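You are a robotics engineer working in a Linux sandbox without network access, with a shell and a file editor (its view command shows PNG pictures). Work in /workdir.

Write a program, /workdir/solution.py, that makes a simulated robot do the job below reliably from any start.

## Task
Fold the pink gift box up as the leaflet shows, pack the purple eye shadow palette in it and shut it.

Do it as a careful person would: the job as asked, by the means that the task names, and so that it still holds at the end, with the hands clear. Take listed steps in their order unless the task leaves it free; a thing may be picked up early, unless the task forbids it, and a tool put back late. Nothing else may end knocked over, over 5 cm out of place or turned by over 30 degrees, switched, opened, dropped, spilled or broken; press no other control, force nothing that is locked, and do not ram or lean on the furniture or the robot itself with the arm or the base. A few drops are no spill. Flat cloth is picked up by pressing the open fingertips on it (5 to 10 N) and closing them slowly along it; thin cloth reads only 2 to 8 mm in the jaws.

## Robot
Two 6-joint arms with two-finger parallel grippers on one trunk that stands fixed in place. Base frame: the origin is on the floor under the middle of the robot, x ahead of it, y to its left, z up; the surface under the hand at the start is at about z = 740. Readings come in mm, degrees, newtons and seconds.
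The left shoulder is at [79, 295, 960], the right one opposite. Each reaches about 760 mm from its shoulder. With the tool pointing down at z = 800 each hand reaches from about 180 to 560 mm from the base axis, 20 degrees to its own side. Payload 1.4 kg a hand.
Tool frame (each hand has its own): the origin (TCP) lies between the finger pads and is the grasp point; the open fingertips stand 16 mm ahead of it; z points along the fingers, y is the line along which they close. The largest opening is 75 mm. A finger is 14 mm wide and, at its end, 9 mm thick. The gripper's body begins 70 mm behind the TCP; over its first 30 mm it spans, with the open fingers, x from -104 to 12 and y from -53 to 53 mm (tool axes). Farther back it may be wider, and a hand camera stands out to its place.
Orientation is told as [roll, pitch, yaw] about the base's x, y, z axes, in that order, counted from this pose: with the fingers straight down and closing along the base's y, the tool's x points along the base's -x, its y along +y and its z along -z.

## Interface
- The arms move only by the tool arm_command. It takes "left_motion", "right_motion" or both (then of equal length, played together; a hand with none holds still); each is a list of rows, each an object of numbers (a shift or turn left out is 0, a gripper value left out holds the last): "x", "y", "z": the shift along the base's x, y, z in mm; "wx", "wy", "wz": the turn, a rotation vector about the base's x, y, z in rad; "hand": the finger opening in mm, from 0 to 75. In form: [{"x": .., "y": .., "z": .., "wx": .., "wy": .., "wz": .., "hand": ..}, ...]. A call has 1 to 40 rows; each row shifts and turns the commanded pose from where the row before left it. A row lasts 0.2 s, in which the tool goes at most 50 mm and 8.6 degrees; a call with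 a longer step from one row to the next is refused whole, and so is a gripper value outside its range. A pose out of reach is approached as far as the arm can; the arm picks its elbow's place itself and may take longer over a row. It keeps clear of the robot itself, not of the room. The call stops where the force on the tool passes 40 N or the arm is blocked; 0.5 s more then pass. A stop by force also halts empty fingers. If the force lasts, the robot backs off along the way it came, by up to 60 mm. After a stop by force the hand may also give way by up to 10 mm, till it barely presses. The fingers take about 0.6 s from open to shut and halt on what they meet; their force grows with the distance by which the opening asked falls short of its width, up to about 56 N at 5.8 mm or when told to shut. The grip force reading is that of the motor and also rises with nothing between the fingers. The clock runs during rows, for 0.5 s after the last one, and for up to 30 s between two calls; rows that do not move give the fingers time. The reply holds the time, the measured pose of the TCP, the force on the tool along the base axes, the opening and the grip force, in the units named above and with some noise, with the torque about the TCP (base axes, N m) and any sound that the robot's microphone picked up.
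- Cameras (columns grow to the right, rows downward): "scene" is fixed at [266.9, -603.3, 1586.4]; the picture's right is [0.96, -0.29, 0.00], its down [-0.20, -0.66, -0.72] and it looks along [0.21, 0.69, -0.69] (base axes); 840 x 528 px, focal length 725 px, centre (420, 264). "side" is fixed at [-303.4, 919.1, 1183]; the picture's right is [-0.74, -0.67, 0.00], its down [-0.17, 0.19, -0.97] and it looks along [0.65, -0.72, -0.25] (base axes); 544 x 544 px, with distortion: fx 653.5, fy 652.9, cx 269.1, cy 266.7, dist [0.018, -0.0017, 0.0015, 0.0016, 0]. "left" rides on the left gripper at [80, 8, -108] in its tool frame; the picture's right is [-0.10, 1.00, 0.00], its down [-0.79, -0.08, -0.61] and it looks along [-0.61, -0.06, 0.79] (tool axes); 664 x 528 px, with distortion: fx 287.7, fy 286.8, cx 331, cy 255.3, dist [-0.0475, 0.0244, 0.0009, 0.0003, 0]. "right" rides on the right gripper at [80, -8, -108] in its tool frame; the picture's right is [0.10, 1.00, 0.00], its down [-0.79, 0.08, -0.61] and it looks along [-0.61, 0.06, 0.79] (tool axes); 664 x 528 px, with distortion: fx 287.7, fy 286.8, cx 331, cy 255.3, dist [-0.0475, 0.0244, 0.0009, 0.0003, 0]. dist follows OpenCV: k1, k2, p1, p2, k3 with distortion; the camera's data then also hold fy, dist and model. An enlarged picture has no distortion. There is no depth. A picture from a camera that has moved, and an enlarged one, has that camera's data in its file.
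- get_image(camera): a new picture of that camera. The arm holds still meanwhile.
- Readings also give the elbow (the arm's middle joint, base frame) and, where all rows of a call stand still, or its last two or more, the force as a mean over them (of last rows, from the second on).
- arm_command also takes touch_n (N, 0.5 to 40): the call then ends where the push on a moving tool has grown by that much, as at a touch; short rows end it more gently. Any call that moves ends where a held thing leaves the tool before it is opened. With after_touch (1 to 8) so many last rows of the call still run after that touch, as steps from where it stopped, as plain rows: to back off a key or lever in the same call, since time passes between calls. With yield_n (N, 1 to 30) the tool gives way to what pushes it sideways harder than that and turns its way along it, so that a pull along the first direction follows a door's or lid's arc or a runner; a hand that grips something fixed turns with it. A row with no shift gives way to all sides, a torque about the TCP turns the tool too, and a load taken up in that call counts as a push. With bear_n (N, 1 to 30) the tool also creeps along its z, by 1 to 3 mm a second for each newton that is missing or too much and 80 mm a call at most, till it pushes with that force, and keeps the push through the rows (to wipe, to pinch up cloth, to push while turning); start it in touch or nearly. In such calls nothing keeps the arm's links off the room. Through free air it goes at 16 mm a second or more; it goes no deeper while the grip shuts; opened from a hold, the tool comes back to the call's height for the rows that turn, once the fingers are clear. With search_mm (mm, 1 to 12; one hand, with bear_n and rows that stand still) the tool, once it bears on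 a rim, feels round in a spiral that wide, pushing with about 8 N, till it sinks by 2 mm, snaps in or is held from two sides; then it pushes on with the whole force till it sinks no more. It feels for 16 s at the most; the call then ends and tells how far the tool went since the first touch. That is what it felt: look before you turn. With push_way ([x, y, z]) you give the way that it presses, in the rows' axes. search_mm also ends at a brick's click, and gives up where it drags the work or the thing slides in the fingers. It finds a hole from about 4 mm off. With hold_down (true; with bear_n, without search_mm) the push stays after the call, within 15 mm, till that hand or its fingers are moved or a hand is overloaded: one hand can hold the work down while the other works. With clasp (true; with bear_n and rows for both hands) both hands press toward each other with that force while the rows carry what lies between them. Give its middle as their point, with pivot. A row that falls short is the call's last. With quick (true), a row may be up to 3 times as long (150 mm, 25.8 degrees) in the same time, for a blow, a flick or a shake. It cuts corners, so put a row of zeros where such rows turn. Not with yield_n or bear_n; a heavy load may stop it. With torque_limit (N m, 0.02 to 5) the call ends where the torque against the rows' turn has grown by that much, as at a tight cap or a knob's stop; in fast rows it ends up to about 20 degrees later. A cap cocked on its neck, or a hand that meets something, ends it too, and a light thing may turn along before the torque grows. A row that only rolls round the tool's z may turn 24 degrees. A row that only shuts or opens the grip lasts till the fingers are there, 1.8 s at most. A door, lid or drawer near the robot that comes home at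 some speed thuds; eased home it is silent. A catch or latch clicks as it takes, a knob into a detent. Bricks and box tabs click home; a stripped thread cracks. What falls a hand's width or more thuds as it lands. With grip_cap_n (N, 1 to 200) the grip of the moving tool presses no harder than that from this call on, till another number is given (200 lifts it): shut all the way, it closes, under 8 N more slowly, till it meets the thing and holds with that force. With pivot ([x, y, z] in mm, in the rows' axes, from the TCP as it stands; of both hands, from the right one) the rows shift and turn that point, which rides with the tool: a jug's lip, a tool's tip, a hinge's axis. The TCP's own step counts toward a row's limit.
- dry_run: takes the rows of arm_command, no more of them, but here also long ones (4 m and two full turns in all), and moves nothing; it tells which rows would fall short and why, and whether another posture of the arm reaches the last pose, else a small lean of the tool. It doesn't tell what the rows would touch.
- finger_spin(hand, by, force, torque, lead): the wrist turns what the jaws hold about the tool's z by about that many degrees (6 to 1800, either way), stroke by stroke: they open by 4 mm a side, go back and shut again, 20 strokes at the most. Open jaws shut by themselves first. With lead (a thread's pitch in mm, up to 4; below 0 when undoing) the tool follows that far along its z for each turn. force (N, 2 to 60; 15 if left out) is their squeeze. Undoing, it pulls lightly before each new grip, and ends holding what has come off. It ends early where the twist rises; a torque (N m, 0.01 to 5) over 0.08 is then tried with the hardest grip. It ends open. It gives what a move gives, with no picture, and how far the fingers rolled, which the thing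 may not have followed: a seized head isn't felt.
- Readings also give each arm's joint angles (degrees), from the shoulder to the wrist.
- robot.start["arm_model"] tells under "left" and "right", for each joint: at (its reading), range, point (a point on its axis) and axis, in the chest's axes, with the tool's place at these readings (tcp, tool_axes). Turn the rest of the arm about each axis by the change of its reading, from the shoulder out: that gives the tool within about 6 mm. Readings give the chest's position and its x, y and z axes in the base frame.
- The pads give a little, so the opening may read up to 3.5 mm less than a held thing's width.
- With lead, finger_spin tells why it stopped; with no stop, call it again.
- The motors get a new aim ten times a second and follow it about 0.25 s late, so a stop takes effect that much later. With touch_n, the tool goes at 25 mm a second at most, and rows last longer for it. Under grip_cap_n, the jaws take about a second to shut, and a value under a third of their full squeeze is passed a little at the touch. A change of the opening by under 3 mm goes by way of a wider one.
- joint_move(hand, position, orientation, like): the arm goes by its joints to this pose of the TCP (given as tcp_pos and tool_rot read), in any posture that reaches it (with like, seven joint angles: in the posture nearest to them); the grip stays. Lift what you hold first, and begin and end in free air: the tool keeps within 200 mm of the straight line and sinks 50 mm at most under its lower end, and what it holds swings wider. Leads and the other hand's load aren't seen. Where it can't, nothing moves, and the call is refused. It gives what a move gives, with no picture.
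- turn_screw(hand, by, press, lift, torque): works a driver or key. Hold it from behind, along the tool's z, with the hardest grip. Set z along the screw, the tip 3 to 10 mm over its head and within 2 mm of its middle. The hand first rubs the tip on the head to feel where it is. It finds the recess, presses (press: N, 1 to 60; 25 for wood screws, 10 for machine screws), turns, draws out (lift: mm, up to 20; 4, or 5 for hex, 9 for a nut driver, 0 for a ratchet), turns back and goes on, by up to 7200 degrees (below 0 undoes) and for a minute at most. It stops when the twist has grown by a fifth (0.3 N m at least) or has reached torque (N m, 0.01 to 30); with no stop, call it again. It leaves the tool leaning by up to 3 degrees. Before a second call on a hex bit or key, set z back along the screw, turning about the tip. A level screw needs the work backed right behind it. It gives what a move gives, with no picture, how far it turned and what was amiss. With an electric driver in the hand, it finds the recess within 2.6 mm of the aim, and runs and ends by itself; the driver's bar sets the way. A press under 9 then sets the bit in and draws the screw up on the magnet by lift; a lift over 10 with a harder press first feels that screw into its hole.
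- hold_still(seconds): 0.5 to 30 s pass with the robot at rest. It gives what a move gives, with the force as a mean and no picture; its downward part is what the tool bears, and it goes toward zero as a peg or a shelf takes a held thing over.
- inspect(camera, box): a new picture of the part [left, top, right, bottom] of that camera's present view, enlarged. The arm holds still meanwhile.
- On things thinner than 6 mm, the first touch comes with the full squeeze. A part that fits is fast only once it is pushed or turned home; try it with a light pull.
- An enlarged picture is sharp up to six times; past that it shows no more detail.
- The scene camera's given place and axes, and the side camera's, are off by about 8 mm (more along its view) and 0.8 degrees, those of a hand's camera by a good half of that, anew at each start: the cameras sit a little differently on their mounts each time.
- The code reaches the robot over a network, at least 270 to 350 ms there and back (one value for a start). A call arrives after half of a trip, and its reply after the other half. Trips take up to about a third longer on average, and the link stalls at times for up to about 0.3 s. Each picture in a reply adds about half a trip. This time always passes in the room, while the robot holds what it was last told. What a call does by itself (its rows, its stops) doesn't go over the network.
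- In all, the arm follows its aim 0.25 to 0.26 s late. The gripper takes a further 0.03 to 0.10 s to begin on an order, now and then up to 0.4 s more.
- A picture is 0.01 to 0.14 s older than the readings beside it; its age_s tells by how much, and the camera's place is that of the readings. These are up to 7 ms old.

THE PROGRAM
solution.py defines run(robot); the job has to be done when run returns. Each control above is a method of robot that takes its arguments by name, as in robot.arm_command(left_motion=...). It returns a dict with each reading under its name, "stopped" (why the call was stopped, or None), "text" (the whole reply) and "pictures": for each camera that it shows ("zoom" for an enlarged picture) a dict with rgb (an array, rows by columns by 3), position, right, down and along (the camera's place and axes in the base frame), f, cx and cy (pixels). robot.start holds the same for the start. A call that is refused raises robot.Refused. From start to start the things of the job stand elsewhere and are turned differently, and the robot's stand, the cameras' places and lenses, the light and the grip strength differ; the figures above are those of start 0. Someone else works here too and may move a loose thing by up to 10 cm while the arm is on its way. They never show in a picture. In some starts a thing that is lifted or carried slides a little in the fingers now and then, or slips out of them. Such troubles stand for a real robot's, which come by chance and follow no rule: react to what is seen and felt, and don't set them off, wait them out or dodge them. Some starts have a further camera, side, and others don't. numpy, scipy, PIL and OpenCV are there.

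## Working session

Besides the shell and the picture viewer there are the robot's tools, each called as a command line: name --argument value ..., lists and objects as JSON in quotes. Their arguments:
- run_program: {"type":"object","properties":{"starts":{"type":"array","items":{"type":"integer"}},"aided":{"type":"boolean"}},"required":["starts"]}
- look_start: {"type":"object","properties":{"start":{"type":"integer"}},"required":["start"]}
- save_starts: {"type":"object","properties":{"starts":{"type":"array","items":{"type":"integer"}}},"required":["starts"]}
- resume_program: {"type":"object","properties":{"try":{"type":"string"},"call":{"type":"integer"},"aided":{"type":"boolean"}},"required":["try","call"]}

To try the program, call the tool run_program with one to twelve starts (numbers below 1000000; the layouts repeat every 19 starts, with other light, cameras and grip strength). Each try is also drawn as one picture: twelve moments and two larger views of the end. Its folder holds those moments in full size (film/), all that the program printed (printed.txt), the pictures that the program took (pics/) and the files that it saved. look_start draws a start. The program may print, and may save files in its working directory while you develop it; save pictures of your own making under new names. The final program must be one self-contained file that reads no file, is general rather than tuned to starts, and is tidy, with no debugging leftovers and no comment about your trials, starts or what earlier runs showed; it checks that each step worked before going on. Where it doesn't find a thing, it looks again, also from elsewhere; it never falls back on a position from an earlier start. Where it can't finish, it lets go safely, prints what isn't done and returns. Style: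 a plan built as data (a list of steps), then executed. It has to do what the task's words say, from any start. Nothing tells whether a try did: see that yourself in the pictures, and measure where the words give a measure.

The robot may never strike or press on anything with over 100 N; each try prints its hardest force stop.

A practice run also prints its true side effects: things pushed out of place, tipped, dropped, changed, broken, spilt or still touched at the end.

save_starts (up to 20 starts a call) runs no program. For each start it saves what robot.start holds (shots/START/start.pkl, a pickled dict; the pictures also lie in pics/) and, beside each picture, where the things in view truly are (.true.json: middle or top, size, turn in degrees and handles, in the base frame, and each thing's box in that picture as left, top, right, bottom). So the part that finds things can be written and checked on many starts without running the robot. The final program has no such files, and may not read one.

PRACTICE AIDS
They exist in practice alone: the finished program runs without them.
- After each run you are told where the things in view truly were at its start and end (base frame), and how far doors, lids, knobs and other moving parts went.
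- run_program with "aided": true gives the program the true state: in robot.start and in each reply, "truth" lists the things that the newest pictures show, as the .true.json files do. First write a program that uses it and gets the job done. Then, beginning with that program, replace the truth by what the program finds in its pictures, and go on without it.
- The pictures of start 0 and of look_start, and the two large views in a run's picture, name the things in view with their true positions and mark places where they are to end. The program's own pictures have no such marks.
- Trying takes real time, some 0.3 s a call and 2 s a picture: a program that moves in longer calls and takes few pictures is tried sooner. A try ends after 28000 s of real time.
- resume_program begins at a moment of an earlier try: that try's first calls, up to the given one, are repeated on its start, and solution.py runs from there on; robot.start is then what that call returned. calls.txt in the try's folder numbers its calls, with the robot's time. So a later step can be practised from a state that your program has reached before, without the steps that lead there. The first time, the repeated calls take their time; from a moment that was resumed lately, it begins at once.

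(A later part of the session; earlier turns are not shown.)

```bash
cd /workdir; cat skills.py
```

```text
from core import *
sind=lambda a:np.sin(np.radians(a)); cosd=lambda a:np.cos(np.radians(a))
CARD=3.0; OTHER={'left':'right','right':'left'}
FLAPS={'sideR':((76.5,0),0,43,106),'sideL':((-76.5,0),180,43,106),'wingR':((72,163),0,35,90),'wingL':((-72,163),180,35,90),'flap':((0,202.5),90,34.2,134),'inner':((0,-103),-90,44,148),'front':((0,-56.6),-90,48,153),'back':((0,56.6),90,146,153)}
def flat(p): return shift(p[0],p[1],TABLE)@rz(p[2])
wrap=lambda a:(a+180)%360-180
def stance(p,plates,lean=(0,0)):
    """Fingertips at p, their wide edge toward a heading, the hand leaning by a vector of degrees."""
    return twist(np.r_[p,-lean[1],lean[0],0])@rz(plates)@DOWN
class Worker:
    def __init__(s,body,eyes): s.body,s.eyes,s.arms=body,eyes,body.arms; s.verbose=1
    def go(s,hand,*ways,cap=None): return s.body.move(cap,**{hand:list(ways)})
    def fly(s,hand,*ways,cap=None): return s.body.free(cap,**{hand:list(ways)})
    def show(s,tag,hand,H,*names):
        if not s.verbose: return
        a=s.arms[hand]; T=inv(H)@a.pose(); r=s.body.robot
        print(r.calls,tag,T[:3,3].round(),'tilt %.0f'%np.degrees(np.arcsin(T[0,2])),'F',(H[:3,:3].T@a.force()).round(),'w %.1f g %.0f'%(a.width,s.body.reply[hand+'_grasp_force']),r.ang(*names+(('top','front') if 'inner' in names else ())).replace('fear','f').replace('side','s'),r.box().round() if s.verbose>1 or tag!='curl' else '')
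    def hinge(s,name):
        (x,y),turn,*_=FLAPS[name]
        return s.eyes.base()@shift(x,y,CARD/2)@rz(turn)
    def grip_side(s,hand,poses,options=(90,-90)):
        arm=s.arms[hand]
        return max((rz(g)@DOWN for g in options),key=lambda G:min(arm.margin(T@G) for T in poses))
    def travel(s,hand,T,opening=None,height=815):
        """Up, over (turning the wrist the way its range allows) and down to T."""
        arm=s.arms[hand]; a,b=arm.goal,T; Z=np.zeros(6)
        near=np.linalg.norm(gap(a,b)[:2])<25 and np.linalg.norm(gap(a,b)[3:])<40
        def top(P):
            for pull in np.arange(0,.3,.02):
                U=shift(*(arm.root[:2,3]-P[:2,3])*pull,max(0,height-P[2,3]))@P
                if arm.margin(U)>2: return U
            raise Trouble('no way for the %s arm'%hand)
        ways=[]
        if not near:
            a,b=top(a),top(b); qa,qb=arm.plan(a,Z)[0],arm.plan(b,Z)[0]
            ways=[Way(a,speed=150)]
            n=int(np.abs(qb-qa).max()//15)+1
            for u in np.arange(1,n+1)/n:
                q=qa+u*(qb-qa); ways.append(Way(top(arm.true_pose(q,arm.levers(q)[1])),opening=opening,speed=200))
        return s.fly(hand,*ways,Way(T,opening=opening,speed=120))
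    def lift(s,hand,name,P=20,cap=15,to=45,hold=0,a=-5):
        """Grip a flat flap between its edge and its crease and roll it up."""
        D=FLAPS[name][2]; H=s.hinge(name); arm=s.arms[hand]
        G=s.grip_side(hand,[H@ry(-t) for t in(0,to)])
        span=lambda t,w,z=1.5:H@shift(a-8,0,z)@ry(-t)@shift(8+w/2)@G
        press=lambda t,w,x,p=P,fx=0,**k:Way(span(t,w),H[:3,:3]@vec(-fx,0,-p),at=apply(H,[x,0,1.5]),**k)
        w0=D-a+9
        s.travel(hand,span(-3,w0,12),w0); s.body.settle(hand)
        s.go(hand,Way(span(-3,w0,1),speed=30),press(-3,w0,a+14))
        s.go(hand,press(-3,D-a,a+14,fx=2,opening=0,time=.6),cap=cap); s.show('shut',hand,H,name)
        w=arm.width
        s.go(hand,*[press(t,w,a-6,fx=3,speed=50) for t in np.linspace(0,to,5)]); s.show('roll',hand,H,name)
        if hold: s.body.take(s.body.robot.hold_still(seconds=hold)); s.show('held',hand,H,name)
        w=arm.width; T=arm.pose()
        s.go(hand,Way(arm.goal,arm.push,opening=w+25),Way(T,speed=100),cap=200)
        s.fly(hand,Way(shift(*H[:3,:3]@vec(10,0,40))@T,speed=100)); s.show('free',hand,H,name)
    def prise(s,hand,name,rest,P=22,P0=10,cap=15,fx=3,top=90,speed=50,span0=76,tmax=60,first=38,hold=0,off=0):
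        """One fingertip stands on the card, the other takes the flap's edge and rolls it up."""
        D=FLAPS[name][2]; H=s.hinge(name); arm=s.arms[hand]
        G=s.grip_side(hand,[H@ry(-t) for t in(0,min(45,tmax))])@shift(off)
        span=lambda a,t,w,z=1.5:H@shift(a,0,z)@ry(-t)@shift(8+w/2)@G
        down=lambda p,x=0:H[:3,:3]@vec(x,0,-p); at=lambda x:apply(H,[x,G[1,3],1.5])
        edge=D*cosd(rest); a=edge-span0; lift=max(D*sind(rest)-1,0); w0=span0-1
        def hook(a,phi):
            E=vec(D*cosd(phi)+1.5*sind(phi)-a,D*sind(phi)-1.5*cosd(phi)-1.5); d=np.linalg.norm(E)
            t=min(tmax,np.degrees(np.arctan2(E[1],E[0])-np.arcsin(lift/d)))
            return t,E@(cosd(t),sind(t))-8
        s.travel(hand,span(a,-3,w0,12+lift),w0)
        s.go(hand,Way(span(a,-3,w0,1),speed=30),Way(span(a,-3,w0,1),down(P0),at=at(a+22)))
        s.go(hand,*[Way(span(a,-3,w),down(P0),opening=w,at=at(a+22),time=.4) for w in(w0-3.1,w0-6.2,w0-9.3)],cap=200)
        for _ in range(2):
            if s.go(hand,Way(span(a,-3,edge-8-a),down(P,-fx),at=at(a+22)),Way(span(a,-3,edge-8-a),down(P,-fx),opening=0,at=at(a+22),time=.4),cap=cap): break
        s.show('shut',hand,H,name)
        a=edge-8-arm.width
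        angles=np.linspace(3,first,4) if rest<5 else np.linspace(rest+3,top,6)
        ok=s.go(hand,*[Way(span(a,*hook(a,phi)),down(P-max(0,phi-50)/10,-fx),at=at(a+2),speed=speed) for phi in angles]); s.show('roll',hand,H,name)
        if hold: s.body.take(s.body.robot.hold_still(seconds=hold)); s.show('held',hand,H,name)
        T=arm.pose()
        s.go(hand,Way(arm.goal,arm.push,opening=75),Way(T,speed=100),cap=200)
        s.fly(hand,Way(shift(z=25)@T,speed=100),Way(span(-25,0,75,55),speed=100)); s.show('free',hand,H,name)
    def bend(s,hand,name,rest,to=143,hold=0,r=18):
        """Pinch the flap and bend it over with the wrist."""
        H=s.hinge(name); arm=s.arms[hand]
        G=s.grip_side(hand,[H@ry(-t) for t in(-25,to-90)])
        pin=lambda phi,r=r:H@ry(90-phi)@shift(z=r)@G; down=lambda p:vec(0,0,-p); at=H[:3,3]
        phi=min(rest+18,90)
        s.travel(hand,pin(phi,62),46)
        s.go(hand,*s.shut(pin(phi),46),cap=200); s.show('pinch',hand,H,name)
        M=lambda p:-H[:3,1]*7.8*(.425*p+7.5)*np.clip((p-rest)/40,0,1)
        s.go(hand,*[Way(pin(p),down(7),at=at,moment=M(p),speed=70) for p in np.linspace(phi+5,to,6)]); s.show('bent',hand,H,name)
        if hold: s.body.take(s.body.robot.hold_still(seconds=hold)); s.show('held',hand,H,name)
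        back=.575*(to-13)+5
        s.go(hand,*[Way(pin(p),down(4),at=at,speed=90) for p in np.linspace(to-10,back,4)],Way(pin(back),opening=40,time=.6))
        s.fly(hand,Way(pin(back,62),speed=100)); s.show('free',hand,H,name)
    def crush(s,hand,name,rest,to=160,hold=10):
        """Closed fingertips stand on the flap's edge and press it nearly flat, so that it springs back upright."""
        D=FLAPS[name][2]; H=s.hinge(name); arm=s.arms[hand]; R=H[:3,:3]
        edge=lambda a:H@shift(D*cosd(a)+1.5,0,D*sind(a)+1.5*abs(cosd(a)))
        G=s.grip_side(hand,[edge(rest)@shift(z=20),edge(to)])
        def press(a,rest,**k):
            x,z=D*cosd(a),D*sind(a); M=FLAPS[name][3]*.077*min(a-rest,.425*a+7.5)
            down=np.interp(a,(80,120),(5,max(8,M/(-x+z*.15)))) if a>90 else np.interp(a,(70,90),(3,7))
            return Way(edge(a)@G,R@vec(np.clip((-x*down-M)/z,-.4*down,.3*down),0,-down),**k)
        s.travel(hand,shift(z=12)@edge(rest)@G,0); s.body.settle(hand)
        s.go(hand,Way(edge(rest)@G,speed=30),*[press(a,rest,time=.4) for a in np.linspace(rest,to,9)]); s.show('flat',hand,H,name)
        if hold: s.body.take(s.body.robot.hold_still(seconds=hold)); s.show('held',hand,H,name)
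        rest=.58*to
        s.go(hand,*[press(a,rest,time=.4) for a in np.linspace(to,rest,5)[1:]],Way(edge(rest)@G))
        s.fly(hand,Way(shift(z=25)@edge(rest)@G)); s.show('free',hand,H,name)
    def fold(s,hand,name,to=143,hold=0):
        for k in range(6):
            s.eyes.look(); rest=s.eyes.angle(name)
            if rest>30: break
            if k<5: s.prise(hand,name,rest)
        else: raise Trouble('%s does not rise'%name)
        if to: s.bend(hand,name,rest,to,hold)
    def both(s,cap=None,**ways):
        if not s.body.move(cap,**ways): raise Trouble('a move was stopped')
    def hover(s,hand,xy,lean):
        """Closed fingertips come to stand just over a point of the blank."""
        B=s.eyes.base(); arm=s.arms[hand]
        T=max((B@stance((*xy,CARD+1),h,lean) for h in(0,180)),key=arm.margin)
        s.travel(hand,shift(z=10)@T,0); return T
    def shut(s,T,start):
        return [Way(T,opening=start),Way(T,opening=9,time=.8),Way(T,opening=0,time=.4)]
    def ear_poses(s,B,name,side=85):
        sx,sy=(1 if name[-1]=='R' else -1),(1 if name[0]=='b' else -1)
        H=B@shift(sx*76.5,sy*53.2,CARD/2)@ry(sx*(90-side))
        return lambda psi,g,z=19:H@rz(sy*(90+sx*psi))@shift(42,0,z)@rz(g)@DOWN
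    def ear(s,hand,name,to=135,hold=0):
        """Pinch the ear and turn it in with the wrist, while the other hand holds the blank."""
        arm=s.arms[hand]; B=s.eyes.base(); pose=s.ear_poses(B,name,87); other=OTHER[hand]
        out=shift(*B[:3,0]*(1 if name[-1]=='R' else -1)*32*sind(87-s.eyes.angle('side'+name[-1])))
        g=max((0,180),key=lambda g:min(arm.margin(pose(p,g)) for p in np.linspace(2,to,9)))
        K=s.hover(other,*(((0,-120),(0,-20)) if name[0]=='b' else((25,150),(0,20))))
        s.travel(hand,out@pose(2,g,58),36); s.body.settle(hand,2)
        s.go(hand,*s.shut(out@pose(2,g),36),cap=200); s.show('pinch',hand,B,name,'side'+name[-1])
        s.both(**{other:[Way(K,speed=40),Way(K,(0,0,-12))],hand:[Way(out@pose(2,g),time=1.2),Way(pose(2,g))]+[Way(pose(p,g),speed=100) for p in np.linspace(20,to,9)]}); s.show('bent',hand,B,name,'side'+name[-1])
        if hold: s.body.take(s.body.robot.hold_still(seconds=hold))
        back=.575*(to-13)+10
        s.go(hand,*[Way(pose(p,g),speed=100) for p in np.linspace(to-10,back,5)])
        s.body.free(**{other:[Way(K,speed=100),Way(shift(z=10)@K)],hand:[Way(pose(back,g),opening=26,time=.6),Way(pose(back,g,58),speed=100)]}); s.show('free',hand,B,name,'side'+name[-1])
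    def shovel(s,hand,curl,to=90,hold=0,t=50):
        """One fingertip goes under the lifted inner wall and raises the whole front."""
        H=s.hinge('front'); arm=s.arms[hand]; other=OTHER[hand]; R=H[:3,:3]; way=lambda a:vec(cosd(a),0,sind(a))
        G=s.grip_side(hand,[H@shift(x,0,z)@ry(t) for x,z in((100,10),(0,70))])
        tip=lambda x,z,**k:Way(H@shift(x,0,z)@ry(t)@shift(-27)@G,**k)
        def arc(a,m,**k):
            g=a+curl+.6*m; p=43.1*way(a)+6.6*way(a+.3*m)+18*way(g)-1.5*way(g+90)
            return tip(p[0],max(p[2],5),push=R@way(a+90+.4*(g-a))*11.6*m/np.interp(g,(35,50,130),(85,67,63)),**k)
        K=s.hover(other,(0,2),(0,25)); P=vec(0,0,-20)
        s.travel(hand,tip(106,14).T,54); s.body.settle(hand,1.5)
        s.both(**{other:[Way(K,speed=40),Way(K,P)],hand:[tip(103,4.6,push=(0,0,-2))]})
        W=[tip(76,4.6,push=R@vec(-1,0,-1),time=.8)]+[arc(a,min(a,.425*a+7.5),time=.6) for a in np.linspace(8,to,9)]
        s.both(**{hand:W,other:[Way(K,P-w.push[:3]*vec(.4,.4,0),time=w.time) for w in W]}); s.show('up',hand,H,'inner','fearL','fearR')
        if hold: s.body.take(s.body.robot.hold_still(seconds=hold))
        rest=.575*(to-13)
        s.both(**{hand:[arc(a,a-rest,time=.6) for a in np.linspace(to,rest,4)[1:]],other:[Way(K,P,time=1.8)]})
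        s.body.free(**{hand:[Way(shift(*R@vec(45,0,8))@arm.goal,speed=100)],other:[Way(K,speed=100),Way(shift(z=10)@K)]}); s.show('free',hand,H,'inner','fearL','fearR')
    def roll(s,hand,rests,spot=26,h=29,wall=85,last=135,lean=4,down=15,gain=1.0,tight=8,leave=112,step=False):
        """One fingertip backs the front wall, the other curls the inner wall over, and they close on both."""
        H=s.hinge('front'); arm=s.arms[hand]; other=OTHER[hand]; R=H[:3,:3]; N='inner','fearL','fearR','sideL','sideR'
        G=s.grip_side(hand,[H@shift(x,0,z)@ry(t) for x,z,t in((50,40,50),(0,15,0))])
        way=lambda a:vec(cosd(a),0,sind(a)); cross=lambda p,f:p[0]*f[2]-p[2]*f[0]; start=sum(rests[1:])
        grip=lambda A,t,w:H@shift(*A)@ry(t)@shift(w/2)@G
        def touch(a,curl):
            top=rests[1]+(88-rests[1])*min(1,max(0,curl-start)/45)
            return 43.1*way(a)+6.6*way(a+top)+spot*way(a+curl)-1.5*way(a+curl+90)
        def both_tips(A,t,w,fA,fB,time=.5): return Way(grip(A,t,w),np.r_[R@(fA+fB),R@np.cross(way(180-t)*w/2,fA-fB)],opening=round(w),time=time)
        P=vec(0,0,-20)
        def play(W,held=True):
            for part in([[w] for w in W] if step else [W]):
                s.both(**{hand:part,**({other:[Way(K,P-w.push[:3]*vec(.4,.4,0),time=w.time) for w in part]} if held else {})}); s.show('curl',hand,H,*N)
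                if step and s.verbose: print('      miss',(R.T@gap(arm.goal,arm.pose())[:3]).round(1),(R.T@arm.push[:3]).round(1))
        back=lambda x,z:vec(x,0,z)+40*way(128)
        def hold(a,M):
            B=h*way(a)-1.5*way(a+90); A=B+40*way(128); share=np.interp(a,(74,85),(0,.8))
            fA=way(a+start+90)*(1-share)*M*gain/55; fB=vec(-1,0,-.2)*share*M*gain/h
            return both_tips(A,52,40,fA,fB,.7)
        s.travel(hand,grip(back(72,25),52,40),40); s.body.settle(hand,1.5)
        K=s.hover(other,(0,2),(0,25)); s.both(cap=200,**{other:[Way(K,speed=40),Way(K,P)]})
        play([Way(grip(back(44,24),52,40),time=.8),hold(64,70),hold(74,135),hold(wall,190)])
        M=190*gain
        def curled(curl):
            A=touch(wall,curl); d=A-h*way(wall)+1.5*way(wall+90); t=max(lean,np.degrees(np.arctan2(d[2],-d[0]))); w=(d@way(wall+90))/cosd(t-90+wall)
            fA=way(wall+curl+90)*min(1,(curl-start)/50)*230*gain/spot; n=max(0,M-cross(A,fA))/((A-w*way(180-t))@way(wall))
            return both_tips(A,t,w,fA,n*(way(wall+90)-way(wall)*np.interp(curl,(95,120),(.2,.55))))
        end=lambda t,x,h,p,M,**k:Way(H@shift(x,0,h)@ry(t)@G,(0,0,-p),moment=-H[:3,1]*M,**k)
        play([curled(c) for c in np.linspace(start+8,leave,5)])
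        s.go(other,Way(K,speed=100)); s.fly(other,Way(K@shift(z=-50)),Way(shift(*R@vec(-50,0,0))@K@shift(z=-50),speed=150))
        play([curled(c) for c in np.linspace(leave,last,3)[1:]]+[end(0,-12,8,5,100,opening=30,time=.8)],False)
        s.clinch(hand,H,G)
    def clinch(s,hand,H,G,widths=(20,13,9,13,9,13)):
        arm=s.arms[hand]; N='inner','sideL'
        for w in widths:
            s.go(hand,Way(H@shift(1.5-max(w,9.6)/2,0,6)@G,opening=w,time=.8)); s.show('clinch',hand,H,*N)
        s.go(hand,Way(arm.goal,opening=24,time=1)); s.fly(hand,Way(shift(z=70)@arm.goal)); s.show('free',hand,H,*N)
    def nip(s,hand,front,curl,to=104,hold=5,deep=-1,P=20,step=False):
        """Pinch the inner wall together with the narrow top strip, and bend the strip's own crease."""
        H=s.hinge('front'); R=H[:3,:3]; arm=s.arms[hand]; way=lambda a:vec(cosd(a),0,sind(a)); N='inner','fearL','fearR'
        G=s.grip_side(hand,[H@shift(35,0,z)@ry(90-d) for d,z in((front+curl,30),(100,15))])@shift(8)
        pin=lambda a,d,r=0:H@shift(*43.1*way(a))@ry(90-d)@shift(z=r-deep)@G
        turn=lambda a,d,p,**k:Way(pin(a,d),R@vec(.1*p,0,-p),moment=-H[:3,1]*20*p,**k)
        d=front+curl; to=next(t for t in range(to,80,-2) if arm.margin(pin(12,t),turn(12,t,P).push)>2)
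        s.travel(hand,pin(front,d,56),32); s.go(hand,Way(pin(front,d,16))); s.body.settle(hand)
        s.go(hand,*s.shut(pin(front,d),32),cap=200); s.show('pinch',hand,H,*N)
        W=[turn(front-8,d+6,.6*P)]+[turn(a,t,p,speed=70) for a,t,p in zip((25,15,10,10),np.linspace(d+15,to,4),(.8*P,P,P,.8*P))]
        for part in([[w] for w in W] if step else [W]): s.both(**{hand:part}); s.show('bent',hand,H,*N)
        s.peak=s.eyes.angle('inner'),s.eyes.angle('top')
        if hold: s.body.take(s.body.robot.hold_still(seconds=hold))
        d=min(front+55,98)
        s.go(hand,Way(pin(front-4,d),(0,0,-1),speed=70),Way(pin(front-4,d),opening=40,time=.6))
        s.fly(hand,Way(pin(front,d,56),speed=100)); s.show('free',hand,H,*N)
    def reroll(s,hand,curl):
        """The front stands and its inner wall hangs over the ears: close the fingers on both."""
        H=s.hinge('front'); G=s.grip_side(hand,[H@shift(-20,0,z) for z in(6,80)])
        at=lambda x,z,w,p=0,M=0,**k:Way(H@shift(x,0,z)@G,(0,0,-p),moment=-H[:3,1]*M,opening=w,**k)
        s.travel(hand,at(-11,65,36).T,36); s.body.settle(hand)
        s.both(cap=200,**{hand:[at(-11,30,36),at(-12,22,32,7,100,time=.8),at(-12,8,30,5,100,time=.8)]}); s.show('curl',hand,H,'inner')
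        s.clinch(hand,H,G)
    def crest(s,hand,P=23):
        H=s.hinge('front'); G=s.grip_side(hand,[H@shift(0,0,45)]); top=lambda z:H@shift(-5,0,z)@G
        s.travel(hand,top(60),0); s.body.settle(hand)
        s.go(hand,Way(top(45),speed=40),Way(top(45),(0,0,-P),time=2.4)); s.show('press',hand,H,'inner')
        s.go(hand,Way(top(45),speed=100)); s.fly(hand,Way(top(80))); s.show('free',hand,H,'inner')
    def lid_push(s,hand):
        """Way points of open fingertips on the outside of the lid: the upper one leads, then both lie flat on it."""
        H=s.hinge('back'); R=H[:3,:3]; way=lambda a:vec(cosd(a),0,sind(a))
        G=s.grip_side(hand,[H@shift(x,0,z)@ry(t) for x,z,t in((150,40,45),(20,110,45),(-40,45,0))])
        def push(b,d,r,F=0,drag=0,clear=0,at=None,w=40,**k):
            on=lambda r:H@shift(*42.8*way(b)+r*way(d)-(1.5+clear)*way(d+90))
            return Way(on(r)@ry(min(180-d,45))@shift(8+w/2)@G,R@(way(d+90)-drag*way(d))*F,at=on(at or r)[:3,3],opening=w,**k)
        return H,push
    def raise_lid(s,hand,flap,to=55,hold=3,flex=10):
        """Pinch the standing flap and swing the lid with the back wall up by it."""
        H=s.hinge('back'); R=H[:3,:3]; arm=s.arms[hand]; other=OTHER[hand]; way=lambda a:vec(cosd(a),0,sind(a)); N='back','lid','flap','bearL','bearR'
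        at=lambda b,f,r=14:H@ry(-b)@shift(145.9)@ry(90-f)@shift(z=r)
        G=s.grip_side(hand,[at(0,flap),at(to,flap-flex)])
        swing=lambda b,M,**k:Way(at(b,flap-flex*min(1,b/60))@G,R@way(b+90)*M/146,**k)
        to=next(b for b in range(to,30,-3) if arm.margin(swing(b,200).T,swing(b,200).push)>3)
        s.travel(hand,at(0,flap,55)@G,40); s.go(hand,*s.shut(at(0,flap)@G,40),cap=200); s.show('pinch',hand,H,*N)
        K=s.hover(other,(0,0),(0,-26)); s.both(**{other:[Way(K,speed=40),Way(K,(0,0,-14))]})
        s.both(**{hand:[swing(b,200,speed=80) for b in np.linspace(8,22,2)]}); s.show('up',hand,H,*N)
        if s.eyes.angle('lid')<12:
            s.both(**{hand:[swing(b,200,speed=80) for b in np.linspace(30,to,4)]}); s.show('up %d'%to,hand,H,*N)
        else: to=22
        if hold: s.body.take(s.body.robot.hold_still(seconds=hold))
        rest=.52*to
        s.both(**{hand:[swing(b,0,speed=80) for b in np.linspace(to,rest,4)[1:]]+[Way(at(rest,flap)@G,opening=40,time=.6)]})
        s.body.free(**{hand:[Way(at(rest,flap,50)@G,speed=100)],other:[Way(K,speed=100),Way(K@shift(z=-50),speed=100)]}); s.show('free',hand,H,*N)
    def stand_back(s,hand,back,lid,hold=8):
        """Push the lid from behind till the back wall stands upright, while the other hand holds the base."""
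        H,push=s.lid_push(hand); other=OTHER[hand]; N='back','lid','flap','bearL','bearR'
        far=lambda b:np.interp(b,(45,85),(92,70)); tip=lambda b,*a,over=0,**k:push(b,b+lid+over,far(b),*a,w=0,**k)
        start=tip(back,clear=15).T
        s.travel(hand,start@shift(z=-25),0,height=900); K=s.hover(other,(0,0),(0,-26))
        s.both(**{other:[Way(K,speed=40),Way(K,(0,0,-14))],hand:[Way(start)]})
        s.both(**{hand:[tip(b,min(220,6*(b-back))/(43+far(b)),.3,time=.6) for b in np.linspace(back,90,7)]+[tip(90,2.5,.3,over=8,time=.6)]}); s.show('upright',hand,H,*N)
        if hold: s.body.take(s.body.robot.hold_still(seconds=hold))
        s.both(**{hand:[tip(b,(b-50)/25,time=.6) for b in(80,65,50)]+[tip(50,clear=15)]})
        s.body.free(**{hand:[Way(s.arms[hand].goal@shift(z=-25),speed=100)],other:[Way(K,speed=100),Way(K@shift(z=-50),speed=100)]}); s.show('free',hand,H,*N)
    def close(s,hand,back,lid,flap,r=72,lean=28,tuck=107,step=False,spot=26,up=25,extra=1.0,N=8):
        """One hand lowers the lid; the other first stops the box from sliding and then tucks the flap in."""
        H,push=s.lid_push(hand); R=H[:3,:3]; other=OTHER[hand]; way=lambda a:vec(cosd(a),0,sind(a)); names='back','lid','flap','wingL','wingR'; rb=s.body.robot
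        B0=flat(rb.box()); J=s.grip_side(other,[H@shift(-121,0,5)@ry(-45),H@shift(-110,0,70)@ry(-lean)])
        stop=H@shift(-121,0,4.2)@ry(-45)@J; P=vec(0,0,-14); start=push(back,back+lid,r,clear=15).T
        def play(tag,**W):
            n=len(next(iter(W.values())))
            for i in(range(n) if step else [None]):
                s.both(cap=200,**{h:w if i is None else[w[i]] for h,w in W.items()})
                if s.verbose: print(rb.calls,tag,*[(R.T@gap(s.arms[h].goal,s.arms[h].pose())[:3]).round()[::2] for h in(hand,other)],*[(R.T@s.arms[h].force()).round(1)[::2] for h in(hand,other)],*[rb.T[n]['now'] for n in names[:3]],(R.T@(flat(rb.box())-B0)[:3,3]).round()[:2])
        s.travel(other,shift(*R@vec(-6,0,10))@stop,0); s.body.settle(other); s.travel(hand,start@shift(z=-35),40,height=900)
        s.both(**{other:[Way(stop,speed=40),Way(stop,P)],hand:[Way(start)]})
        def iron(e,N,M,forward,**k): return push(90,180-e,r,N,(sind(e)-forward/N)/cosd(e),at=M/N,**k)
        W=[push(b,b+lid,r,min(200,4.5*(b-back))/(43+r),.45,time=.7) for b in np.linspace(back,90,4)[1:]]
        play('lower',**{hand:W+[iron(e,n,M,f,time=.9) for e,n,M,f in((min(76,82-lid),3.8,270,3.3),(min(60,70-lid),3.4,240,2.3),(45,3.5,225,1.8),(34,5,220,2),(up,N,220,2.2))]})
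        def flap_tip(e,f,F,clear=0,spot=spot,**k):
            d=180-e; p=42.8*way(90)+103.1*way(d)+spot*way(d+f)-(1.5+clear)*way(d+f+90)
            return Way(H@shift(*p)@ry(-lean)@shift(-8)@J,R@way(d+f+90)*F,**k)
        s.go(other,Way(stop,speed=100)); s.fly(other,Way(shift(*R@vec(-20,0,30))@stop,speed=100),flap_tip(up,flap,0,12,speed=120)); s.body.settle(other); s.show('before',other,H,*names)
        need=lambda f:3.6*(f-flap)/spot
        angles=np.linspace(flap,tuck,4)
        play('tuck',**{other:[flap_tip(up,f,need(f),time=.7) for f in angles],hand:[iron(up,N,190,2.2+.5*need(f),time=.7) for f in angles]})
        play('sink',**{other:[flap_tip(e,tuck,need(tuck)+x,spot=p,time=.8) for e,x,p in((21,extra/2,spot),(17,extra,spot-2))],hand:[iron(e,N+1,260,4.5,time=.8) for e in(19,13)]})
        play('in',**{other:[flap_tip(17,tuck-8,0,spot=spot-6,time=.8),flap_tip(17,tuck-8,0,15,spot=spot-25,time=.6)],hand:[iron(12,N+1,330,2,time=.8),iron(9,N+2,380,1.5,time=.6)]})
        play('home',**{hand:[iron(3,12,550,1,time=.8),iron(0,14,750,0,time=.8)]})
        s.body.take(rb.hold_still(seconds=8)); s.show('held',hand,H,*names)
        s.go(hand,push(90,180,r,speed=100)); s.fly(hand,push(90,180,r,clear=45)); s.show('free',hand,H,*names)
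    def latched(s): return s.eyes.angle('inner')>170 and s.eyes.angle('top')>75
    def repose(s,goal):
        """Pinch a standing side and slide the box toward a pose, as far as one wrist can."""
        B=s.eyes.base(); now=vec(B[0,3],B[1,3],np.degrees(np.arctan2(B[1,0],B[0,0]))); d=goal-now; d[2]=wrap(d[2]); best=None
        for name in('sideL','sideR'):
            rest=s.eyes.angle(name)
            if rest<50: continue
            for hand in HANDS:
                for g in(90,-90):
                    G=s.hinge(name)@ry(90-rest)@shift(z=24)@rz(g)@DOWN; arm=s.arms[hand]
                    if arm.margin(G@shift(z=-40))<4: continue
                    path=[]; q=arm.solve(G)
                    for u in np.linspace(0,1,21):
                        T=shift(z=3)@flat(now+d*vec(u*u,u*u,u))@inv(flat(now))@G
                        if arm.margin(T)<4 or abs(arm.solve(T)[5]-q[5])>60: break
                        path.append(T); q=arm.solve(T)
                    score=len(path)+min(map(arm.margin,path),default=0)/100
                    if best is None or score>best[0]: best=score,hand,G,path
        _,hand,G,path=best
        s.travel(hand,G@shift(z=-35),40); s.go(hand,*s.shut(G,40),cap=200)
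        s.go(hand,*[Way(T,speed=90) for T in path]); T=shift(z=-3)@path[-1]
        s.go(hand,Way(T,time=.4),Way(T,opening=40,time=.6)); s.fly(hand,Way(T@shift(z=-40),speed=100)); s.eyes.look(); s.show('posed',hand,B,'sideL','sideR')
        return len(path)==21
    def carry(s,hand,src,dst,width=66):
        """src, dst: poses of the palette's middle"""
        arm=s.arms[hand]
        G=max((shift(z=-5)@rz(g)@DOWN for g in(0,180)),key=lambda G:min(arm.margin(src@G),max(arm.margin(dst@rz(k)@G) for k in(0,180))))
        dst=max((dst@rz(k) for k in(0,180)),key=lambda D:arm.margin(D@G))
        s.travel(hand,shift(z=35)@src@G,75); s.body.settle(hand); s.go(hand,Way(src@G),Way(src@G,opening=0,time=1),cap=25)
        print('grip',arm.width)
        s.travel(hand,shift(z=50)@dst@G); s.body.settle(hand); s.go(hand,Way(dst@G,speed=40),Way(dst@G,opening=width,time=.8),cap=200)
        s.fly(hand,Way(shift(z=60)@dst@G,speed=80))
class Truth:
    def __init__(s,robot,off=np.zeros(3),dz=0): s.robot,s.off,s.dz=robot,off,dz
    def look(s):
        if s.robot.T['box']['at']!=s.robot.clock: s.robot.get_image(camera='scene')
    def base(s): return flat(s.robot.box()+s.off)@shift(z=s.dz)
    def angle(s,n): return s.robot.T[n]['now']+(s.robot.T['top']['now'] if n=='inner' else 0)
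```

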